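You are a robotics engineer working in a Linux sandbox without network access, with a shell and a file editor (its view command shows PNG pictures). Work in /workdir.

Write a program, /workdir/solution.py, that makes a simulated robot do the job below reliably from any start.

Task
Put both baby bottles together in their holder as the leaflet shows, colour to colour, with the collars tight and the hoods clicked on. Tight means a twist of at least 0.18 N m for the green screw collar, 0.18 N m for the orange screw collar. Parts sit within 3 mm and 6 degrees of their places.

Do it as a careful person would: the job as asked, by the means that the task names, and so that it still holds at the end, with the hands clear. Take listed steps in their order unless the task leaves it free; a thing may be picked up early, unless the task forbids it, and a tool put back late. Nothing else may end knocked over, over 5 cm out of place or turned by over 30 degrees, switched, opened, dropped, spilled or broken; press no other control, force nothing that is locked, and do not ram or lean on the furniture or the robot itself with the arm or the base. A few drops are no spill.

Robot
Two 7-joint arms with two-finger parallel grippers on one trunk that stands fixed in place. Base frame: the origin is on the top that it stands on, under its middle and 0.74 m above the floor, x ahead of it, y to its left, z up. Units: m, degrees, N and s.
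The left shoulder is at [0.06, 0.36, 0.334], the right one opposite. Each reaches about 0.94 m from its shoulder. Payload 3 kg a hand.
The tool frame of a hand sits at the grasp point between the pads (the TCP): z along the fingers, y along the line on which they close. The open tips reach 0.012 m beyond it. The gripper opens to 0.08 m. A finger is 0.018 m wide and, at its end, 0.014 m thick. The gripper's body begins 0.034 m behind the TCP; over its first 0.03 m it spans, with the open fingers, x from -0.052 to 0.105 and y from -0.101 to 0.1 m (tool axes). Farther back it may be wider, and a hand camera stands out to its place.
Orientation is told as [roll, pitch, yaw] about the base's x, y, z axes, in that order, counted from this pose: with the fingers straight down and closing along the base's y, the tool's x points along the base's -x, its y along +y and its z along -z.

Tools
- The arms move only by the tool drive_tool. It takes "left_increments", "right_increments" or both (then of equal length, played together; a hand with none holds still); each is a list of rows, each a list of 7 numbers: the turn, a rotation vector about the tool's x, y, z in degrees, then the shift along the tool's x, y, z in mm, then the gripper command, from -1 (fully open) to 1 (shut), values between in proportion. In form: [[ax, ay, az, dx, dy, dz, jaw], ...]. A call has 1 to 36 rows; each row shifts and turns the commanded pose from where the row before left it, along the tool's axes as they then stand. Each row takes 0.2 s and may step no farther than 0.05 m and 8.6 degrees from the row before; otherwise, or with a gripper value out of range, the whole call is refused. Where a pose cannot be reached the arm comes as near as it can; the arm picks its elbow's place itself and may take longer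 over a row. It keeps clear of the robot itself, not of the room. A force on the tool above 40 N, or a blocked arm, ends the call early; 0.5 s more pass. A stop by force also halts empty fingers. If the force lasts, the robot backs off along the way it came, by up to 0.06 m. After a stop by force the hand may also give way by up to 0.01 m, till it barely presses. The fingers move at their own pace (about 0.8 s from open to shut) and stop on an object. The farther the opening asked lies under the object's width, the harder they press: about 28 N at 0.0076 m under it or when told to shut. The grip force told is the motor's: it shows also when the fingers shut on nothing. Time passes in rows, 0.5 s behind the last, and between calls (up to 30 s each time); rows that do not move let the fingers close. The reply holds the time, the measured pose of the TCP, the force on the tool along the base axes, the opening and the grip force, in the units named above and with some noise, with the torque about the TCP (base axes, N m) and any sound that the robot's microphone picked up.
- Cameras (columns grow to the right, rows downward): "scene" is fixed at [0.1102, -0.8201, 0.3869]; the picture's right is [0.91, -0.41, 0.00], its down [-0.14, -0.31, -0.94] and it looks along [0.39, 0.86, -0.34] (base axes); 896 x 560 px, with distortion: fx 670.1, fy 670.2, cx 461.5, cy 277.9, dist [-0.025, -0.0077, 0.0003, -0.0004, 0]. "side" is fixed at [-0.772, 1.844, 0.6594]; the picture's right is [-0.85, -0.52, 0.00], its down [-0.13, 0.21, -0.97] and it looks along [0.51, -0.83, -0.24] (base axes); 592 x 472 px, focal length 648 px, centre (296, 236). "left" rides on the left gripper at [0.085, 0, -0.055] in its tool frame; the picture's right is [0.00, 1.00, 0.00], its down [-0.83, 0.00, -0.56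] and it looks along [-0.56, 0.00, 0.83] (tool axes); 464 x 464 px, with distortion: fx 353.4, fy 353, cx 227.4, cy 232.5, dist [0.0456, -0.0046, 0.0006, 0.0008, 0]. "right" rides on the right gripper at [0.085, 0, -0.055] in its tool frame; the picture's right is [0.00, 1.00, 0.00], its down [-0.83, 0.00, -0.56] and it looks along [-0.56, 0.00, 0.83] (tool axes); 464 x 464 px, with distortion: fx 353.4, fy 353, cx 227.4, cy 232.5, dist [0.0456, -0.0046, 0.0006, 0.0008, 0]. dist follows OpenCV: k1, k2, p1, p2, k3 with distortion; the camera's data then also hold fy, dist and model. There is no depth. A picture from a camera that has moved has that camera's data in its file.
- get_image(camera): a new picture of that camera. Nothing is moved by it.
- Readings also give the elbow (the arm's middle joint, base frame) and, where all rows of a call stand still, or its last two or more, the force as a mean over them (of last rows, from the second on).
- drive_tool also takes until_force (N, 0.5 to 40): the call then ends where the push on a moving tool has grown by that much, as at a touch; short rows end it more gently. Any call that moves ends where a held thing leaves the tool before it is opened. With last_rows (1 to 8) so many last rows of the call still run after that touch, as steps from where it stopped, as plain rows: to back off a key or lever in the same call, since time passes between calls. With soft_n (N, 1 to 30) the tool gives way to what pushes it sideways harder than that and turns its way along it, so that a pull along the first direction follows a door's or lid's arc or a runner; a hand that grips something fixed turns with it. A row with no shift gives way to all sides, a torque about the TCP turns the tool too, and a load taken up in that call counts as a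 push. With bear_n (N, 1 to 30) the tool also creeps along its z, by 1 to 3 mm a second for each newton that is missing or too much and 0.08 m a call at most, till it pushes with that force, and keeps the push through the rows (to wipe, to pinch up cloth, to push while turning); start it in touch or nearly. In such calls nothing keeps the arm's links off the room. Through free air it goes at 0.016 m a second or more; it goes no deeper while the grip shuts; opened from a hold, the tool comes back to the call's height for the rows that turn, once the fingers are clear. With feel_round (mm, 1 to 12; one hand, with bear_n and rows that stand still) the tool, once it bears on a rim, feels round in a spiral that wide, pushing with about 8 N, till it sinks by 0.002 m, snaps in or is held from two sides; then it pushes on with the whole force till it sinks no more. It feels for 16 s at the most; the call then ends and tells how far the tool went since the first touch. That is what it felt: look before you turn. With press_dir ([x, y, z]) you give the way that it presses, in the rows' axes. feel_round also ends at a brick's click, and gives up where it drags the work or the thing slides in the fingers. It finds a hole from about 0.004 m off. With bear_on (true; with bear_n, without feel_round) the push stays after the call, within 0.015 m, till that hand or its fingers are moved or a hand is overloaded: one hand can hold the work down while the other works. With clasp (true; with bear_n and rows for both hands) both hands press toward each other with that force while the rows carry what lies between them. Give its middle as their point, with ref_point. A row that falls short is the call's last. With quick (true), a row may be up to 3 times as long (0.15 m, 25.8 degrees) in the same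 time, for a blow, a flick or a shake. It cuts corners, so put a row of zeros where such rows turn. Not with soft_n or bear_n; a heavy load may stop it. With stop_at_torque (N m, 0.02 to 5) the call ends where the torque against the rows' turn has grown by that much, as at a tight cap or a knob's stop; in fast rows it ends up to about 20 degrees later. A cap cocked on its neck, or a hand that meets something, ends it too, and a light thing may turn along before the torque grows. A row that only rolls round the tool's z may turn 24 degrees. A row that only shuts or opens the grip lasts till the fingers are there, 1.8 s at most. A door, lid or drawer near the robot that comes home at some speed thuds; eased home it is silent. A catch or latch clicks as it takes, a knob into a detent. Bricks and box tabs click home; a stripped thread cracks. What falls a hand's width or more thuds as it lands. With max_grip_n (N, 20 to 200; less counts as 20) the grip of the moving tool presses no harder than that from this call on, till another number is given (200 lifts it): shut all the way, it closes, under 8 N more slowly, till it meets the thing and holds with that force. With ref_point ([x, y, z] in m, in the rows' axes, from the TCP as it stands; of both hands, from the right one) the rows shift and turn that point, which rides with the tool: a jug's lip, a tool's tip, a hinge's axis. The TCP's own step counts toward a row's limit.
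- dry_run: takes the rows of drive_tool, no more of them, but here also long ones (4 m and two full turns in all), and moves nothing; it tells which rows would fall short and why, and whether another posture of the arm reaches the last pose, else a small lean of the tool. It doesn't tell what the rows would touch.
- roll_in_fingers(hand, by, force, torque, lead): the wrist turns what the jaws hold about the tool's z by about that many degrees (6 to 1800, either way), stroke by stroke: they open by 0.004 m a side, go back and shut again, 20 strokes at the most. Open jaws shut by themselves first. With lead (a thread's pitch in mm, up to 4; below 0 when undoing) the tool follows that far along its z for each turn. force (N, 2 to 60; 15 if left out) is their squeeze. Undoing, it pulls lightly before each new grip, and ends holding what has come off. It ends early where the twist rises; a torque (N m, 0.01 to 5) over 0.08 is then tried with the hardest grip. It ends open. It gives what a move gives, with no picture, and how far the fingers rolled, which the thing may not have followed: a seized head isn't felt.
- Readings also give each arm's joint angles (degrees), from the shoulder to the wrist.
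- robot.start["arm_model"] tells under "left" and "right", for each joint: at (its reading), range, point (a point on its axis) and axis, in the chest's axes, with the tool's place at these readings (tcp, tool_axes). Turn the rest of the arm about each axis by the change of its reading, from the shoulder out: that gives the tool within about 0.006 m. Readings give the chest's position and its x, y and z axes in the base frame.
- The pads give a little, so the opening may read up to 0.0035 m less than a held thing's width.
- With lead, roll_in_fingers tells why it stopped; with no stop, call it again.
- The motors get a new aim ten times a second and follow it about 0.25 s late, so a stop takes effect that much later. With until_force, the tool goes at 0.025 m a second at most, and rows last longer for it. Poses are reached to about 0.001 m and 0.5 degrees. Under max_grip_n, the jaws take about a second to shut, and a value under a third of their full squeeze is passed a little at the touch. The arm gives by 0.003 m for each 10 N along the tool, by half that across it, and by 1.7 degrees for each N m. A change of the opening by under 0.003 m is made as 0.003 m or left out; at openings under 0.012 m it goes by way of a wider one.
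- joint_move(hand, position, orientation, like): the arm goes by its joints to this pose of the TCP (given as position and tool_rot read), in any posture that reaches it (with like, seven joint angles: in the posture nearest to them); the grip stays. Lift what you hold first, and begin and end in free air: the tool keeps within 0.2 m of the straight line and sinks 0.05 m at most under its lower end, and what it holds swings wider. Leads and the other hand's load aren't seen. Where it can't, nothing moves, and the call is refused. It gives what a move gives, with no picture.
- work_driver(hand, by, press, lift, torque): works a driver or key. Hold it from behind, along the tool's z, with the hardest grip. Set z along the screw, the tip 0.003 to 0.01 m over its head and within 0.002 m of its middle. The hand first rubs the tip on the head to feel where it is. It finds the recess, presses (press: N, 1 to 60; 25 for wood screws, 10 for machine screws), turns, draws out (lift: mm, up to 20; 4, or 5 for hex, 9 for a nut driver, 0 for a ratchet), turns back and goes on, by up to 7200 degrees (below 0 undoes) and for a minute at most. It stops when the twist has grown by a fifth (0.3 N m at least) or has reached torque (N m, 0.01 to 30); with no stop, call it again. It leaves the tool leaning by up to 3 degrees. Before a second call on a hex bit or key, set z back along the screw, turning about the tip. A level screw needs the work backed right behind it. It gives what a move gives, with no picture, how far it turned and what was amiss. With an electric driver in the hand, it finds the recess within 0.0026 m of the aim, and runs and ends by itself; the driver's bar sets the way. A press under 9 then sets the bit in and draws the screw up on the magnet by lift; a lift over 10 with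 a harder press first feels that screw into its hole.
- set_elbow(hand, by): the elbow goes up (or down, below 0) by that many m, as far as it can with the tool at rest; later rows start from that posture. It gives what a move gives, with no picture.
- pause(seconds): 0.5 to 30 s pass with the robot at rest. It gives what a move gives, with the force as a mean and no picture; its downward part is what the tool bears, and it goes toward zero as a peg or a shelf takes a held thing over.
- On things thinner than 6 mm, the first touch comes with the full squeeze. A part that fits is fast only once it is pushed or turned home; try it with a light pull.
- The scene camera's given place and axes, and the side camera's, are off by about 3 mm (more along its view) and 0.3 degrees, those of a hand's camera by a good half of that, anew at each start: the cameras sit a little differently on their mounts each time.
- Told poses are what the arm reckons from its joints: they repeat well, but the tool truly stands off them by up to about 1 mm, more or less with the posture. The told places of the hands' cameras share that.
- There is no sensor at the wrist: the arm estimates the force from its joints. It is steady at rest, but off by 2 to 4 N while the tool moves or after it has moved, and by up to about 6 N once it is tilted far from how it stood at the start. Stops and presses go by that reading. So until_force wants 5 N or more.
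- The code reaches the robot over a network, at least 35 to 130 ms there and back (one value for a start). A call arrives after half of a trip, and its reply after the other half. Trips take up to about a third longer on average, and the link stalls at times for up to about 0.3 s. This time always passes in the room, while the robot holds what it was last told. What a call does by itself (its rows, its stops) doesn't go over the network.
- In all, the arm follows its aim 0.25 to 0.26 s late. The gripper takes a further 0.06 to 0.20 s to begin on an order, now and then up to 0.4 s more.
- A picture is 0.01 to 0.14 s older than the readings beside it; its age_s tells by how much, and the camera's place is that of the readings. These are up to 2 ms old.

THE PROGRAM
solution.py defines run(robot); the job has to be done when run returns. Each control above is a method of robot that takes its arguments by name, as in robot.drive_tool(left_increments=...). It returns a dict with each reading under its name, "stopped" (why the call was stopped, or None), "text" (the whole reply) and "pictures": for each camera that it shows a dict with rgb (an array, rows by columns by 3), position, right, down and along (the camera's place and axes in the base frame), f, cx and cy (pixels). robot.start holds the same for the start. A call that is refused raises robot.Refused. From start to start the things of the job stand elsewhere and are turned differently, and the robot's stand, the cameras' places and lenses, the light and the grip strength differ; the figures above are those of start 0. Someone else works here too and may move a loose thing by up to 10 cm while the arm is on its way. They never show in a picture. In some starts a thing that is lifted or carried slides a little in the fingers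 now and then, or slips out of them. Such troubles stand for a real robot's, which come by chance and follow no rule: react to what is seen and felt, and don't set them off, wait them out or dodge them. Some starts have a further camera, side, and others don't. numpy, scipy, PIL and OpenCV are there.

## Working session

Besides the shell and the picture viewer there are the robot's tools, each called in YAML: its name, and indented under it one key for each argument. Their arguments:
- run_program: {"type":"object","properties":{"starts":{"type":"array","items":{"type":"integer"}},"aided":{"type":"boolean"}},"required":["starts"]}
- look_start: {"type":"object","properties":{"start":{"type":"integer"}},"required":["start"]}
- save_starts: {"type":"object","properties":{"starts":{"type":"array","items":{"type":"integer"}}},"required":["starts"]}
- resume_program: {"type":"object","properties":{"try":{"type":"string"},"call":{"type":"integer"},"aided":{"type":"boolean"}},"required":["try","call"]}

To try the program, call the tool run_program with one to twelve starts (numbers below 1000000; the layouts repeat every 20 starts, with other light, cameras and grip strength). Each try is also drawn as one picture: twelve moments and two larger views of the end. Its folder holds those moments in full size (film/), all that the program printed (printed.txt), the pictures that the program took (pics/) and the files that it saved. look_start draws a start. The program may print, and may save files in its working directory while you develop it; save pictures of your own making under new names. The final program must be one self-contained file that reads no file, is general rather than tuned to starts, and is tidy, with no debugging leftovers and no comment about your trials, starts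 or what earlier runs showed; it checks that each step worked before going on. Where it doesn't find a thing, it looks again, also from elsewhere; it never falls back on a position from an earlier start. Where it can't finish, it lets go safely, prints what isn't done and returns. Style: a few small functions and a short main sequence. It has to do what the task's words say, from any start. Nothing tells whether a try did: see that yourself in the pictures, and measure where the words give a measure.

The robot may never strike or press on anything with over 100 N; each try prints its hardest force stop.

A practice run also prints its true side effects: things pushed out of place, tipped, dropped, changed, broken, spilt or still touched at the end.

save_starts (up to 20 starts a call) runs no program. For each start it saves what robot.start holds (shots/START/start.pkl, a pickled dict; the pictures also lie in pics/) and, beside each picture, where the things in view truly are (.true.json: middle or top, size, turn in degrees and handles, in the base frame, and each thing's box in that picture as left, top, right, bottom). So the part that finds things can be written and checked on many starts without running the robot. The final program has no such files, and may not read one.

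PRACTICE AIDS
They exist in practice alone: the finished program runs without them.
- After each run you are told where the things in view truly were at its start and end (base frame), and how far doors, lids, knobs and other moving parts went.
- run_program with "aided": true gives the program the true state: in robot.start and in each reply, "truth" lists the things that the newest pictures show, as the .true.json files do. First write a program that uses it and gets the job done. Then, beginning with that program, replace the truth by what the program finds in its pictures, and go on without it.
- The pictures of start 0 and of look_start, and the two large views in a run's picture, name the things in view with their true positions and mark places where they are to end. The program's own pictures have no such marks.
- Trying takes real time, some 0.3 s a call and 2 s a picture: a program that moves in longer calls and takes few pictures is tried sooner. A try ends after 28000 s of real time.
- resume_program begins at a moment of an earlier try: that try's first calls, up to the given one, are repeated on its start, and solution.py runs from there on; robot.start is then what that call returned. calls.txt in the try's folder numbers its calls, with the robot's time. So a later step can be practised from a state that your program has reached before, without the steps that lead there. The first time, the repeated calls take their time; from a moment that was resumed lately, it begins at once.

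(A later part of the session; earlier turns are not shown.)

run_program:
  starts: [1100,1101,1102,1103,1104,1105,1106,1107,1108,1109]

```text
start 1100: the program ran to its end; ended at 753 s after 516 calls; force stops 0; side effects: none; picture: runs/038_start1100/film.png
truly, at the start (base frame, m): twin bottle holder middle [0.347, 0.075, 0.019], turned 92.0 degrees; green baby bottle middle [0.35, 0.448, 0.062], turned -84.0 degrees; blue vent tube middle [0.359, 0.363, 0.056], turned -84.0 degrees; white vent ring middle [0.368, 0.279, 0.015], turned -84.0 degrees; baby bottle teat middle [0.253, 0.267, 0.023], turned -84.0 degrees; orange baby bottle middle [0.361, -0.365, 0.062], turned -93.0 degrees; blue vent tube middle [0.365, -0.28, 0.056], turned -93.0 degrees; white vent ring middle [0.369, -0.195, 0.015], turned -93.0 degrees; baby bottle teat middle [0.254, -0.19, 0.023], turned -93.0 degrees; green screw collar middle [0.244, 0.351, 0.017], turned -84.0 degrees; green teat hood middle [0.235, 0.436, 0.029], turned -84.0 degrees; orange screw collar middle [0.25, -0.275, 0.017], turned -93.0 degrees; orange teat hood middle [0.246, -0.36, 0.029], turned -93.0 degrees; teal t-shirt middle [0.563, -0.361, 0.032], its own corners (two of the hem, then the upper outer ends) [[0.484, -0.365, 0.001], [0.556, -0.357, 0.001], [0.612, -0.459, 0.001], [0.508, -0.284, 0.001]], the middle of its top edge [0.647, -0.383, 0.005], 21% lying open; baby bottle leaflet middle [0.575, 0.05, 0.133], turned -90.0 degrees; first bottle tray middle [0.299, 0.357, 0.022], turned -84.0 degrees
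truly, at the end (base frame, m): twin bottle holder middle [0.347, 0.076, 0.019], turned 92.0 degrees; green baby bottle middle [0.349, 0.02, 0.067], turned -168.0 degrees; blue vent tube middle [0.349, 0.02, 0.089], turned -128.0 degrees; white vent ring middle [0.35, 0.02, 0.13], turned -100.0 degrees; baby bottle teat middle [0.349, 0.021, 0.151], turned -141.0 degrees; orange baby bottle middle [0.344, 0.133, 0.067], turned -4.0 degrees; blue vent tube middle [0.344, 0.134, 0.089], turned -49.0 degrees; baby bottle teat middle [0.344, 0.133, 0.151], turned -110.0 degrees; green screw collar middle [0.349, 0.02, 0.125], turned 66.0 degrees; green teat hood middle [0.349, 0.02, 0.152], turned -156.0 degrees; orange screw collar middle [0.344, 0.133, 0.125], turned 69.0 degrees; orange teat hood middle [0.344, 0.133, 0.152], turned -104.0 degrees; first bottle tray middle [0.299, 0.357, 0.022], turned -84.0 degrees; teal t-shirt middle [0.563, -0.361, 0.032], its own corners (two of the hem, then the upper outer ends) [[0.484, -0.365, 0.001], [0.556, -0.357, 0.001], [0.612, -0.459, 0.001], [0.508, -0.284, 0.001]], the middle of its top edge [0.647, -0.383, 0.005], 21% lying open; second bottle tray middle [0.305, -0.277, 0.022], turned -93.0 degrees

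start 1101: the program ran to its end; ended at 757 s after 491 calls; force stops 0; side effects: none; picture: runs/038_start1101/film.png
truly, at the start (base frame, m): twin bottle holder middle [0.31, 0.009, 0.019], turned 95.0 degrees; green baby bottle middle [0.414, 0.449, 0.062], turned -89.0 degrees; blue vent tube middle [0.416, 0.364, 0.056], turned -89.0 degrees; white vent ring middle [0.418, 0.279, 0.015], turned -89.0 degrees; baby bottle teat middle [0.303, 0.276, 0.023], turned -89.0 degrees; orange baby bottle middle [0.425, -0.421, 0.062], turned -89.0 degrees; blue vent tube middle [0.424, -0.336, 0.056], turned -89.0 degrees; white vent ring middle [0.422, -0.251, 0.015], turned -89.0 degrees; baby bottle teat middle [0.307, -0.253, 0.023], turned -89.0 degrees; green screw collar middle [0.301, 0.361, 0.017], turned -89.0 degrees; green teat hood middle [0.299, 0.446, 0.029], turned -89.0 degrees; orange screw collar middle [0.309, -0.338, 0.017], turned -89.0 degrees; orange teat hood middle [0.31, -0.423, 0.029], turned -89.0 degrees; baby bottle leaflet middle [0.625, 0.0, 0.133], turned -90.0 degrees; teal t-shirt middle [0.613, -0.411, 0.032], its own corners (two of the hem, then the upper outer ends) [[0.534, -0.415, 0.001], [0.606, -0.407, 0.001], [0.662, -0.509, 0.001], [0.558, -0.334, 0.001]], the middle of its top edge [0.697, -0.433, 0.005], 21% lying open; second bottle tray middle [0.364, -0.337, 0.022], turned -89.0 degrees
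truly, at the end (base frame, m): twin bottle holder middle [0.308, 0.007, 0.019], turned 96.0 degrees; green baby bottle middle [0.314, -0.049, 0.067], turned 180.0 degrees; blue vent tube middle [0.314, -0.048, 0.089], turned -139.0 degrees; white vent ring middle [0.315, -0.048, 0.13], turned -101.0 degrees; baby bottle teat middle [0.314, -0.048, 0.151], turned -102.0 degrees; orange baby bottle middle [0.302, 0.063, 0.067], turned -4.0 degrees; blue vent tube middle [0.302, 0.063, 0.089], turned -43.0 degrees; white vent ring middle [0.302, 0.063, 0.13], turned -82.0 degrees; baby bottle teat middle [0.302, 0.063, 0.151], turned -49.0 degrees; green screw collar middle [0.314, -0.049, 0.125], turned 53.0 degrees; green teat hood middle [0.314, -0.049, 0.152], turned 156.0 degrees; orange screw collar middle [0.302, 0.063, 0.125], turned 56.0 degrees; orange teat hood middle [0.302, 0.063, 0.152], turned 25.0 degrees; first bottle tray middle [0.356, 0.363, 0.022], turned -89.0 degrees; second bottle tray middle [0.364, -0.337, 0.022], turned -89.0 degrees; teal t-shirt middle [0.613, -0.411, 0.032], its own corners (two of the hem, then the upper outer ends) [[0.534, -0.415, 0.001], [0.606, -0.407, 0.001], [0.662, -0.509, 0.001], [0.558, -0.334, 0.001]], the middle of its top edge [0.697, -0.433, 0.005], 21% lying open

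start 1102: the program ran to its end; ended at 670 s after 451 calls; force stops 0; side effects: none; picture: runs/038_start1102/film.png
truly, at the start (base frame, m): twin bottle holder middle [0.231, 0.037, 0.019], turned -54.0 degrees; green baby bottle middle [0.36, 0.409, 0.062], turned -89.0 degrees; blue vent tube middle [0.362, 0.324, 0.056], turned -89.0 degrees; white vent ring middle [0.363, 0.239, 0.015], turned -89.0 degrees; baby bottle teat middle [0.248, 0.237, 0.023], turned -89.0 degrees; orange baby bottle middle [0.374, -0.405, 0.062], turned -90.0 degrees; blue vent tube middle [0.374, -0.32, 0.056], turned -90.0 degrees; white vent ring middle [0.375, -0.235, 0.015], turned -90.0 degrees; baby bottle teat middle [0.26, -0.234, 0.023], turned -90.0 degrees; green screw collar middle [0.247, 0.322, 0.017], turned -89.0 degrees; green teat hood middle [0.245, 0.407, 0.029], turned -89.0 degrees; orange screw collar middle [0.259, -0.319, 0.017], turned -90.0 degrees; orange teat hood middle [0.259, -0.404, 0.029], turned -90.0 degrees; teal t-shirt middle [0.563, -0.411, 0.032], its own corners (two of the hem, then the upper outer ends) [[0.484, -0.415, 0.001], [0.556, -0.407, 0.001], [0.612, -0.509, 0.001], [0.508, -0.334, 0.001]], the middle of its top edge [0.647, -0.433, 0.005], 21% lying open; baby bottle leaflet middle [0.577, -0.005, 0.133], turned -90.0 degrees; second bottle tray middle [0.314, -0.319, 0.022], turned -90.0 degrees
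truly, at the end (base frame, m): twin bottle holder middle [0.23, 0.039, 0.019], turned -55.0 degrees; green baby bottle middle [0.199, 0.085, 0.067], turned 178.0 degrees; blue vent tube middle [0.199, 0.085, 0.089], turned -144.0 degrees; white vent ring middle [0.2, 0.086, 0.13], turned -105.0 degrees; baby bottle teat middle [0.199, 0.086, 0.151], turned -103.0 degrees; orange baby bottle middle [0.263, -0.006, 0.067], turned 20.0 degrees; blue vent tube middle [0.263, -0.006, 0.089], turned -37.0 degrees; white vent ring middle [0.263, -0.005, 0.13], turned -71.0 degrees; baby bottle teat middle [0.263, -0.006, 0.151], turned -71.0 degrees; green screw collar middle [0.199, 0.085, 0.125], turned 90.0 degrees; green teat hood middle [0.199, 0.085, 0.152], turned 153.0 degrees; orange screw collar middle [0.263, -0.006, 0.125], turned 47.0 degrees; orange teat hood middle [0.263, -0.006, 0.152], turned 52.0 degrees; second bottle tray middle [0.314, -0.319, 0.022], turned -90.0 degrees; first bottle tray middle [0.302, 0.323, 0.022], turned -89.0 degrees; teal t-shirt middle [0.563, -0.411, 0.032], its own corners (two of the hem, then the upper outer ends) [[0.484, -0.415, 0.001], [0.556, -0.407, 0.001], [0.612, -0.509, 0.001], [0.508, -0.334, 0.001]], the middle of its top edge [0.647, -0.433, 0.005], 21% lying open

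start 1103: the program ran to its end; ended at 757 s after 476 calls; force stops 0; side effects: none; picture: runs/038_start1103/film.png
truly, at the start (base frame, m): twin bottle holder middle [0.364, -0.034, 0.019], turned -60.0 degrees; green baby bottle middle [0.412, 0.41, 0.062], turned -91.0 degrees; blue vent tube middle [0.41, 0.325, 0.056], turned -91.0 degrees; white vent ring middle [0.408, 0.24, 0.015], turned -91.0 degrees; baby bottle teat middle [0.293, 0.243, 0.023], turned -91.0 degrees; orange baby bottle middle [0.414, -0.425, 0.062], turned -89.0 degrees; blue vent tube middle [0.412, -0.341, 0.056], turned -89.0 degrees; white vent ring middle [0.409, -0.256, 0.015], turned -89.0 degrees; baby bottle teat middle [0.294, -0.258, 0.023], turned -89.0 degrees; green screw collar middle [0.295, 0.328, 0.017], turned -91.0 degrees; green teat hood middle [0.297, 0.413, 0.029], turned -91.0 degrees; orange screw collar middle [0.297, -0.343, 0.017], turned -89.0 degrees; orange teat hood middle [0.299, -0.428, 0.029], turned -89.0 degrees; baby bottle leaflet middle [0.624, 0.02, 0.133], turned -90.0 degrees; teal t-shirt middle [0.613, -0.411, 0.032], its own corners (two of the hem, then the upper outer ends) [[0.534, -0.415, 0.001], [0.606, -0.407, 0.001], [0.662, -0.509, 0.001], [0.558, -0.334, 0.001]], the middle of its top edge [0.697, -0.433, 0.005], 21% lying open; second bottle tray middle [0.352, -0.342, 0.022], turned -89.0 degrees
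truly, at the end (base frame, m): twin bottle holder middle [0.364, -0.033, 0.019], turned -61.0 degrees; green baby bottle middle [0.336, 0.016, 0.067], turned 177.0 degrees; blue vent tube middle [0.335, 0.015, 0.089], turned -139.0 degrees; white vent ring middle [0.336, 0.016, 0.13], turned -108.0 degrees; baby bottle teat middle [0.336, 0.016, 0.151], turned -88.0 degrees; orange baby bottle middle [0.391, -0.082, 0.067], turned -4.0 degrees; blue vent tube middle [0.39, -0.082, 0.089], turned -63.0 degrees; white vent ring middle [0.389, -0.082, 0.13], turned -100.0 degrees; baby bottle teat middle [0.39, -0.081, 0.151], turned -151.0 degrees; green screw collar middle [0.336, 0.016, 0.125], turned 50.0 degrees; green teat hood middle [0.336, 0.016, 0.152], turned 165.0 degrees; orange screw collar middle [0.391, -0.082, 0.125], turned 48.0 degrees; orange teat hood middle [0.391, -0.082, 0.152], turned -23.0 degrees; second bottle tray middle [0.352, -0.342, 0.022], turned -89.0 degrees; first bottle tray middle [0.35, 0.326, 0.022], turned -91.0 degrees; teal t-shirt middle [0.613, -0.411, 0.032], its own corners (two of the hem, then the upper outer ends) [[0.534, -0.415, 0.001], [0.606, -0.407, 0.001], [0.662, -0.509, 0.001], [0.558, -0.334, 0.001]], the middle of its top edge [0.697, -0.433, 0.005], 21% lying open

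start 1104: the program ran to its end; ended at 708 s after 459 calls; force stops 0; side effects: none; picture: runs/038_start1104/film.png
truly, at the start (base frame, m): twin bottle holder middle [0.283, -0.02, 0.019], turned 142.0 degrees; green baby bottle middle [0.431, 0.394, 0.062], turned -91.0 degrees; blue vent tube middle [0.43, 0.309, 0.056], turned -91.0 degrees; white vent ring middle [0.429, 0.224, 0.015], turned -91.0 degrees; baby bottle teat middle [0.314, 0.226, 0.023], turned -91.0 degrees; orange baby bottle middle [0.409, -0.396, 0.062], turned -92.0 degrees; blue vent tube middle [0.411, -0.311, 0.056], turned -92.0 degrees; white vent ring middle [0.414, -0.226, 0.015], turned -92.0 degrees; baby bottle teat middle [0.299, -0.223, 0.023], turned -92.0 degrees; green screw collar middle [0.315, 0.311, 0.017], turned -91.0 degrees; green teat hood middle [0.316, 0.396, 0.029], turned -91.0 degrees; orange screw collar middle [0.296, -0.308, 0.017], turned -92.0 degrees; orange teat hood middle [0.294, -0.393, 0.029], turned -92.0 degrees; teal t-shirt middle [0.613, -0.411, 0.032], its own corners (two of the hem, then the upper outer ends) [[0.534, -0.415, 0.001], [0.606, -0.407, 0.001], [0.662, -0.509, 0.001], [0.558, -0.334, 0.001]], the middle of its top edge [0.697, -0.433, 0.005], 21% lying open; baby bottle leaflet middle [0.629, 0.02, 0.133], turned -90.0 degrees; second bottle tray middle [0.351, -0.31, 0.022], turned -92.0 degrees
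truly, at the end (base frame, m): twin bottle holder middle [0.283, -0.02, 0.019], turned 142.0 degrees; green baby bottle middle [0.328, -0.053, 0.067], turned 174.0 degrees; blue vent tube middle [0.327, -0.053, 0.089], turned -143.0 degrees; white vent ring middle [0.327, -0.053, 0.13], turned -110.0 degrees; baby bottle teat middle [0.328, -0.053, 0.151], turned -103.0 degrees; orange baby bottle middle [0.24, 0.015, 0.067], turned 29.0 degrees; blue vent tube middle [0.24, 0.015, 0.089], turned -38.0 degrees; white vent ring middle [0.239, 0.015, 0.13], turned -123.0 degrees; baby bottle teat middle [0.24, 0.015, 0.151], turned -125.0 degrees; green screw collar middle [0.328, -0.053, 0.125], turned 36.0 degrees; green teat hood middle [0.328, -0.053, 0.152], turned 156.0 degrees; orange screw collar middle [0.24, 0.015, 0.125], turned 102.0 degrees; orange teat hood middle [0.24, 0.015, 0.152], turned -79.0 degrees; first bottle tray middle [0.37, 0.31, 0.022], turned -91.0 degrees; second bottle tray middle [0.351, -0.31, 0.022], turned -92.0 degrees; teal t-shirt middle [0.613, -0.411, 0.032], its own corners (two of the hem, then the upper outer ends) [[0.534, -0.415, 0.001], [0.606, -0.407, 0.001], [0.662, -0.509, 0.001], [0.558, -0.334, 0.001]], the middle of its top edge [0.697, -0.433, 0.005], 21% lying open

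start 1105: the program ran to its end; ended at 738 s after 474 calls; force stops 0; side effects: none; picture: runs/038_start1105/film.png
truly, at the start (base frame, m): twin bottle holder middle [0.23, -0.009, 0.019], turned -176.0 degrees; green baby bottle middle [0.361, 0.384, 0.062], turned -91.0 degrees; blue vent tube middle [0.36, 0.299, 0.056], turned -91.0 degrees; white vent ring middle [0.358, 0.214, 0.015], turned -91.0 degrees; baby bottle teat middle [0.243, 0.216, 0.023], turned -91.0 degrees; orange baby bottle middle [0.374, -0.467, 0.062], turned -88.0 degrees; blue vent tube middle [0.372, -0.382, 0.056], turned -88.0 degrees; white vent ring middle [0.37, -0.297, 0.015], turned -88.0 degrees; baby bottle teat middle [0.255, -0.3, 0.023], turned -88.0 degrees; green screw collar middle [0.245, 0.301, 0.017], turned -91.0 degrees; green teat hood middle [0.246, 0.386, 0.029], turned -91.0 degrees; orange screw collar middle [0.257, -0.385, 0.017], turned -88.0 degrees; orange teat hood middle [0.259, -0.47, 0.029], turned -88.0 degrees; teal t-shirt middle [0.563, -0.461, 0.032], its own corners (two of the hem, then the upper outer ends) [[0.484, -0.465, 0.001], [0.556, -0.457, 0.001], [0.612, -0.559, 0.001], [0.508, -0.384, 0.001]], the middle of its top edge [0.647, -0.483, 0.005], 21% lying open; baby bottle leaflet middle [0.576, -0.054, 0.133], turned -90.0 degrees; second bottle tray middle [0.312, -0.383, 0.022], turned -88.0 degrees
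truly, at the end (base frame, m): twin bottle holder middle [0.229, -0.009, 0.019], turned -175.0 degrees; green baby bottle middle [0.286, -0.003, 0.067], turned 176.0 degrees; blue vent tube middle [0.285, -0.003, 0.089], turned -139.0 degrees; white vent ring middle [0.286, -0.003, 0.13], turned -105.0 degrees; baby bottle teat middle [0.285, -0.003, 0.151], turned -103.0 degrees; orange baby bottle middle [0.174, -0.013, 0.067], turned 14.0 degrees; blue vent tube middle [0.174, -0.013, 0.089], turned -21.0 degrees; white vent ring middle [0.174, -0.013, 0.13], turned -68.0 degrees; baby bottle teat middle [0.174, -0.013, 0.151], turned -80.0 degrees; green screw collar middle [0.286, -0.003, 0.125], turned 39.0 degrees; green teat hood middle [0.286, -0.003, 0.152], turned -157.0 degrees; orange screw collar middle [0.174, -0.013, 0.125], turned 46.0 degrees; orange teat hood middle [0.174, -0.013, 0.152], turned 22.0 degrees; second bottle tray middle [0.312, -0.383, 0.022], turned -88.0 degrees; teal t-shirt middle [0.563, -0.461, 0.032], its own corners (two of the hem, then the upper outer ends) [[0.484, -0.465, 0.001], [0.556, -0.457, 0.001], [0.612, -0.559, 0.001], [0.508, -0.384, 0.001]], the middle of its top edge [0.647, -0.483, 0.005], 21% lying open; first bottle tray middle [0.3, 0.3, 0.022], turned -91.0 degrees

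start 1106: the program ran to its end; ended at 729 s after 456 calls; force stops 0; side effects: none; picture: runs/038_start1106/film.png
truly, at the start (base frame, m): twin bottle holder middle [0.352, 0.12, 0.019], turned -167.0 degrees; green baby bottle middle [0.422, 0.483, 0.062], turned -91.0 degrees; blue vent tube middle [0.421, 0.398, 0.056], turned -91.0 degrees; white vent ring middle [0.419, 0.313, 0.015], turned -91.0 degrees; baby bottle teat middle [0.304, 0.316, 0.023], turned -91.0 degrees; orange baby bottle middle [0.411, -0.358, 0.062], turned -94.0 degrees; blue vent tube middle [0.417, -0.273, 0.056], turned -94.0 degrees; white vent ring middle [0.424, -0.188, 0.015], turned -94.0 degrees; baby bottle teat middle [0.309, -0.18, 0.023], turned -94.0 degrees; green screw collar middle [0.306, 0.401, 0.017], turned -91.0 degrees; green teat hood middle [0.307, 0.486, 0.029], turned -91.0 degrees; orange screw collar middle [0.303, -0.264, 0.017], turned -94.0 degrees; orange teat hood middle [0.296, -0.349, 0.029], turned -94.0 degrees; baby bottle leaflet middle [0.625, 0.05, 0.133], turned -90.0 degrees; first bottle tray middle [0.361, 0.4, 0.022], turned -91.0 degrees; teal t-shirt middle [0.613, -0.36, 0.032], its own corners (two of the hem, then the upper outer ends) [[0.534, -0.365, 0.001], [0.606, -0.357, 0.001], [0.662, -0.459, 0.001], [0.558, -0.284, 0.001]], the middle of its top edge [0.697, -0.383, 0.005], 21% lying open
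truly, at the end (base frame, m): twin bottle holder middle [0.351, 0.121, 0.019], turned -167.0 degrees; green baby bottle middle [0.405, 0.134, 0.067], turned -155.0 degrees; blue vent tube middle [0.406, 0.135, 0.089], turned -132.0 degrees; white vent ring middle [0.406, 0.135, 0.13], turned -89.0 degrees; baby bottle teat middle [0.405, 0.134, 0.151], turned -77.0 degrees; orange baby bottle middle [0.297, 0.11, 0.067], turned -58.0 degrees; blue vent tube middle [0.297, 0.11, 0.089], turned -34.0 degrees; white vent ring middle [0.296, 0.11, 0.13], turned -58.0 degrees; baby bottle teat middle [0.296, 0.11, 0.151], turned -63.0 degrees; green screw collar middle [0.405, 0.134, 0.125], turned 62.0 degrees; green teat hood middle [0.405, 0.134, 0.152], turned -179.0 degrees; orange screw collar middle [0.297, 0.11, 0.125], turned 53.0 degrees; orange teat hood middle [0.297, 0.11, 0.152], turned -33.0 degrees; first bottle tray middle [0.361, 0.4, 0.022], turned -91.0 degrees; second bottle tray middle [0.358, -0.268, 0.022], turned -94.0 degrees; teal t-shirt middle [0.613, -0.36, 0.032], its own corners (two of the hem, then the upper outer ends) [[0.534, -0.365, 0.001], [0.606, -0.357, 0.001], [0.662, -0.459, 0.001], [0.558, -0.284, 0.001]], the middle of its top edge [0.697, -0.383, 0.005], 21% lying open

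start 1107: the program ran to its end; ended at 698 s after 458 calls; force stops 0; side effects: none; picture: runs/038_start1107/film.png
truly, at the start (base frame, m): twin bottle holder middle [0.258, 0.013, 0.019], turned -26.0 degrees; green baby bottle middle [0.359, 0.37, 0.062], turned -91.0 degrees; blue vent tube middle [0.357, 0.285, 0.056], turned -91.0 degrees; white vent ring middle [0.356, 0.2, 0.015], turned -91.0 degrees; baby bottle teat middle [0.241, 0.203, 0.023], turned -91.0 degrees; orange baby bottle middle [0.365, -0.469, 0.062], turned -92.0 degrees; blue vent tube middle [0.368, -0.384, 0.056], turned -92.0 degrees; white vent ring middle [0.372, -0.299, 0.015], turned -92.0 degrees; baby bottle teat middle [0.257, -0.295, 0.023], turned -92.0 degrees; green screw collar middle [0.242, 0.288, 0.017], turned -91.0 degrees; green teat hood middle [0.244, 0.373, 0.029], turned -91.0 degrees; orange screw collar middle [0.253, -0.38, 0.017], turned -92.0 degrees; orange teat hood middle [0.25, -0.465, 0.029], turned -92.0 degrees; baby bottle leaflet middle [0.58, -0.052, 0.133], turned -91.0 degrees; teal t-shirt middle [0.563, -0.46, 0.032], its own corners (two of the hem, then the upper outer ends) [[0.484, -0.465, 0.001], [0.556, -0.457, 0.001], [0.612, -0.559, 0.001], [0.508, -0.384, 0.001]], the middle of its top edge [0.647, -0.483, 0.005], 21% lying open; second bottle tray middle [0.308, -0.382, 0.022], turned -92.0 degrees
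truly, at the end (base frame, m): twin bottle holder middle [0.255, 0.013, 0.019], turned -28.0 degrees; green baby bottle middle [0.207, 0.039, 0.067], turned 171.0 degrees; blue vent tube middle [0.207, 0.039, 0.089], turned -147.0 degrees; white vent ring middle [0.207, 0.039, 0.13], turned -119.0 degrees; baby bottle teat middle [0.206, 0.039, 0.151], turned -108.0 degrees; orange baby bottle middle [0.303, -0.013, 0.067], turned -30.0 degrees; blue vent tube middle [0.303, -0.014, 0.089], turned -31.0 degrees; white vent ring middle [0.303, -0.014, 0.13], turned -82.0 degrees; baby bottle teat middle [0.303, -0.014, 0.151], turned -91.0 degrees; green screw collar middle [0.207, 0.039, 0.125], turned 35.0 degrees; green teat hood middle [0.207, 0.039, 0.152], turned -100.0 degrees; orange screw collar middle [0.303, -0.013, 0.125], turned 73.0 degrees; orange teat hood middle [0.303, -0.013, 0.152], turned 11.0 degrees; second bottle tray middle [0.308, -0.382, 0.022], turned -92.0 degrees; teal t-shirt middle [0.563, -0.46, 0.032], its own corners (two of the hem, then the upper outer ends) [[0.484, -0.465, 0.001], [0.556, -0.457, 0.001], [0.612, -0.559, 0.001], [0.508, -0.384, 0.001]], the middle of its top edge [0.647, -0.483, 0.005], 21% lying open; first bottle tray middle [0.297, 0.287, 0.022], turned -91.0 degrees

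start 1108: the program ran to its end; ended at 688 s after 464 calls; force stops 0; side effects: none; picture: runs/038_start1108/film.png
truly, at the start (base frame, m): twin bottle holder middle [0.33, 0.073, 0.019], turned 44.0 degrees; green baby bottle middle [0.424, 0.495, 0.062], turned -98.0 degrees; blue vent tube middle [0.412, 0.411, 0.056], turned -98.0 degrees; white vent ring middle [0.4, 0.327, 0.015], turned -98.0 degrees; baby bottle teat middle [0.286, 0.343, 0.023], turned -98.0 degrees; orange baby bottle middle [0.407, -0.33, 0.062], turned -92.0 degrees; blue vent tube middle [0.41, -0.245, 0.056], turned -92.0 degrees; white vent ring middle [0.413, -0.16, 0.015], turned -92.0 degrees; baby bottle teat middle [0.298, -0.156, 0.023], turned -92.0 degrees; green screw collar middle [0.298, 0.427, 0.017], turned -98.0 degrees; green teat hood middle [0.31, 0.512, 0.029], turned -98.0 degrees; orange screw collar middle [0.295, -0.241, 0.017], turned -92.0 degrees; orange teat hood middle [0.292, -0.326, 0.029], turned -92.0 degrees; baby bottle leaflet middle [0.626, 0.077, 0.133], turned -91.0 degrees; teal t-shirt middle [0.613, -0.311, 0.032], its own corners (two of the hem, then the upper outer ends) [[0.534, -0.315, 0.001], [0.606, -0.307, 0.001], [0.662, -0.409, 0.001], [0.558, -0.234, 0.001]], the middle of its top edge [0.697, -0.333, 0.005], 21% lying open; first bottle tray middle [0.353, 0.42, 0.022], turned -98.0 degrees
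truly, at the end (base frame, m): twin bottle holder middle [0.33, 0.073, 0.019], turned 43.0 degrees; green baby bottle middle [0.288, 0.035, 0.067], turned 178.0 degrees; blue vent tube middle [0.289, 0.036, 0.089], turned -161.0 degrees; white vent ring middle [0.289, 0.035, 0.13], turned 170.0 degrees; baby bottle teat middle [0.289, 0.035, 0.151], turned -145.0 degrees; orange baby bottle middle [0.371, 0.111, 0.067], turned -75.0 degrees; blue vent tube middle [0.371, 0.112, 0.089], turned -56.0 degrees; baby bottle teat middle [0.37, 0.111, 0.151], turned -80.0 degrees; green screw collar middle [0.288, 0.035, 0.125], turned 50.0 degrees; green teat hood middle [0.288, 0.035, 0.152], turned 157.0 degrees; orange screw collar middle [0.371, 0.111, 0.125], turned 72.0 degrees; orange teat hood middle [0.371, 0.111, 0.152], turned -104.0 degrees; first bottle tray middle [0.353, 0.42, 0.022], turned -98.0 degrees; second bottle tray middle [0.35, -0.243, 0.022], turned -92.0 degrees; teal t-shirt middle [0.613, -0.311, 0.032], its own corners (two of the hem, then the upper outer ends) [[0.534, -0.315, 0.001], [0.606, -0.307, 0.001], [0.662, -0.409, 0.001], [0.558, -0.234, 0.001]], the middle of its top edge [0.697, -0.333, 0.005], 21% lying open

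start 1109: the program ran to its end; ended at 705 s after 461 calls; force stops 0; side effects: none; picture: runs/038_start1109/film.png
truly, at the start (base frame, m): twin bottle holder middle [0.309, 0.058, 0.019], turned -18.0 degrees; green baby bottle middle [0.406, 0.405, 0.062], turned -88.0 degrees; blue vent tube middle [0.409, 0.32, 0.056], turned -88.0 degrees; white vent ring middle [0.412, 0.235, 0.015], turned -88.0 degrees; baby bottle teat middle [0.297, 0.231, 0.023], turned -88.0 degrees; orange baby bottle middle [0.412, -0.417, 0.062], turned -93.0 degrees; blue vent tube middle [0.416, -0.332, 0.056], turned -93.0 degrees; white vent ring middle [0.42, -0.247, 0.015], turned -93.0 degrees; baby bottle teat middle [0.305, -0.241, 0.023], turned -93.0 degrees; green screw collar middle [0.294, 0.316, 0.017], turned -88.0 degrees; green teat hood middle [0.291, 0.401, 0.029], turned -88.0 degrees; orange screw collar middle [0.301, -0.326, 0.017], turned -93.0 degrees; orange teat hood middle [0.297, -0.411, 0.029], turned -93.0 degrees; baby bottle leaflet middle [0.627, -0.086, 0.133], turned -88.0 degrees; first bottle tray middle [0.349, 0.318, 0.022], turned -88.0 degrees; second bottle tray middle [0.356, -0.329, 0.022], turned -93.0 degrees
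truly, at the end (base frame, m): twin bottle holder middle [0.308, 0.059, 0.019], turned -18.0 degrees; green baby bottle middle [0.255, 0.076, 0.067], turned 179.0 degrees; blue vent tube middle [0.255, 0.077, 0.089], turned -137.0 degrees; white vent ring middle [0.255, 0.077, 0.13], turned -104.0 degrees; baby bottle teat middle [0.255, 0.077, 0.151], turned -86.0 degrees; orange baby bottle middle [0.363, 0.042, 0.067], turned -20.0 degrees; blue vent tube middle [0.364, 0.042, 0.089], turned -45.0 degrees; white vent ring middle [0.364, 0.042, 0.13], turned -79.0 degrees; baby bottle teat middle [0.364, 0.042, 0.151], turned -83.0 degrees; green screw collar middle [0.255, 0.076, 0.125], turned 55.0 degrees; green teat hood middle [0.255, 0.076, 0.152], turned 157.0 degrees; orange screw collar middle [0.363, 0.042, 0.125], turned 67.0 degrees; orange teat hood middle [0.363, 0.042, 0.152], turned 21.0 degrees; second bottle tray middle [0.356, -0.329, 0.022], turned -93.0 degrees; first bottle tray middle [0.349, 0.318, 0.022], turned -88.0 degrees; teal t-shirt middle [0.613, -0.411, 0.032], its own corners (two of the hem, then the upper outer ends) [[0.534, -0.415, 0.001], [0.606, -0.407, 0.001], [0.662, -0.509, 0.001], [0.558, -0.334, 0.001]], the middle of its top edge [0.697, -0.433, 0.005], 21% lying open
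```

```bash
cd /workdir && md5sum solution.py runs/038_start1100/solution.py && for s in 1100 1108; do echo $s; cat runs/038_start$s/printed.txt | head -5; ls runs/038_start$s/pics | grep png | tr '\n' ' '; echo; done
```

```text
cf185e9e7416f69e61d2bf370407b97d  solution.py
cf185e9e7416f69e61d2bf370407b97d  runs/038_start1100/solution.py
1100
000_left.png 000_right.png 000_scene.png 000_side.png 006_left.png 010_left.png 014_left.png 017_left.png 021_left.png 026_right.png 030_right.png 034_right.png 037_right.png 042_right.png 047_left.png 049_left.png 052_left.png 059_left.png 070_left.png 075_right.png 077_right.png 080_right.png 087_right.png 095_right.png 100_left.png 102_left.png 104_left.png 112_left.png 122_left.png 127_right.png 129_right.png 131_right.png 138_right.png 152_right.png 157_left.png 159_left.png 161_left.png 167_left.png 175_left.png 179_right.png 181_right.png 184_right.png 190_right.png 198_right.png 202_left.png 204_left.png 207_left.png 212_left.png 220_left.png 224_right.png 226_right.png 228_right.png 235_right.png 243_right.png 246_right.png 247_right.png 252_right.png 254_right.png 256_right.png 273_right.png 275_right.png 277_right.png 283_right.png 293_right.png 298_left.png 301_left.png 303_left.png 309_left.png 319_left.png 323_right.png 325_right.png 327_right.png 337_right.png 348_right.png 353_right.png 359_left.png 408_right.png 412_left.png 419_right.png 469_left.png 474_left.png 476_left.png 478_left.png 485_left.png 487_left.png 489_left.png 495_left.png 507_left.png 511_right.png 513_right.png 515_right.png 524_right.png 538_right.png 542_left.png 551_left.png 555_right.png 565_right.png 
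1108
000_left.png 000_right.png 000_scene.png 000_side.png 006_left.png 010_left.png 014_left.png 017_left.png 021_left.png 026_right.png 030_right.png 033_right.png 037_right.png 042_right.png 047_left.png 049_left.png 052_left.png 059_left.png 070_left.png 075_right.png 077_right.png 080_right.png 087_right.png 098_right.png 103_left.png 105_left.png 107_left.png 114_left.png 126_left.png 131_right.png 133_right.png 135_right.png 142_right.png 157_right.png 161_left.png 164_left.png 166_left.png 172_left.png 180_left.png 185_right.png 187_right.png 189_right.png 195_right.png 204_right.png 209_left.png 211_left.png 213_left.png 220_left.png 229_left.png 234_right.png 236_right.png 238_right.png 244_right.png 254_right.png 258_left.png 260_left.png 263_left.png 269_left.png 280_left.png 284_right.png 286_right.png 288_right.png 295_right.png 307_right.png 311_right.png 318_left.png 364_right.png 368_left.png 375_right.png 431_left.png 435_left.png 437_left.png 439_left.png 446_left.png 457_left.png 461_right.png 463_right.png 465_right.png 473_right.png 484_right.png 488_left.png 498_left.png 502_right.png 511_right.png 
```

View /workdir/runs/038_start1100/film.png

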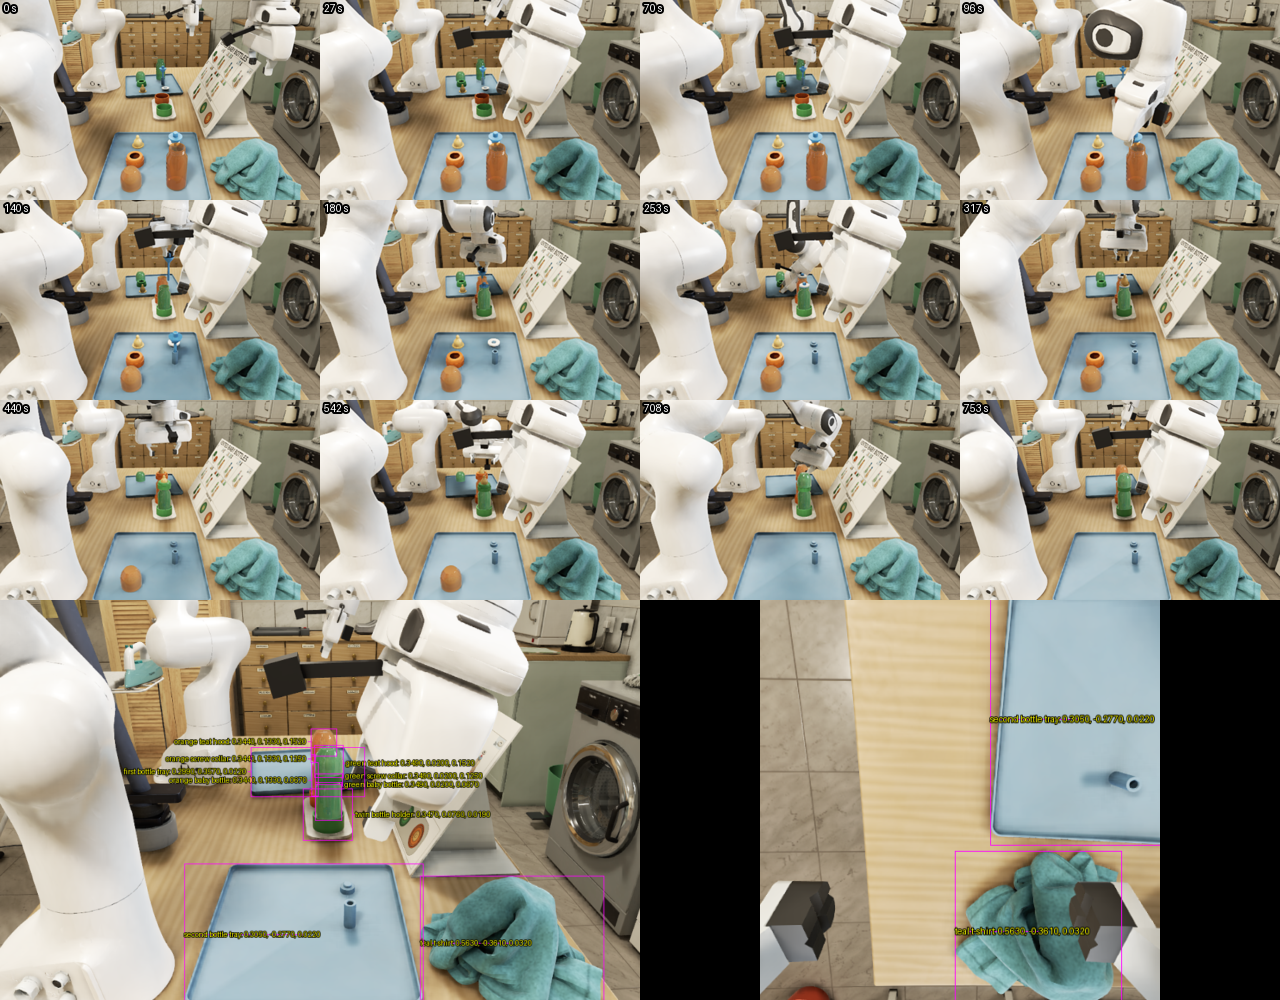

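```bash
cd /workdir && cat > /tmp/mont.py <<'E'
import sys, cv2, numpy as np
cols=int(sys.argv[1]); sc=float(sys.argv[2]); ims=[]
for a in sys.argv[3:]:
    run,n=a.split(':'); import glob
    p=glob.glob(f'/workdir/runs/{run}/pics/{int(n):03d}_*.png')[0]
    im=cv2.resize(cv2.imread(p),None,fx=sc,fy=sc,interpolation=cv2.INTER_AREA); cv2.putText(im,a.split('start')[1],(3,16),0,0.55,(0,0,255),2); ims.append(im)
while len(ims)%cols: ims.append(np.zeros_like(ims[0]))
cv2.imwrite('/tmp/m.png',np.vstack([np.hstack(ims[i:i+cols]) for i in range(0,len(ims),cols)]))
E
A=038_start1100; B=038_start1108; python3 /tmp/mont.py 5 0.62 $A:198 $A:235 $A:243 $A:247 $A:256 $A:277 $A:293 $A:485 $A:495 $A:565 $B:204 $B:244 $B:254 $B:431 $B:511
```

```text
(no output)
```

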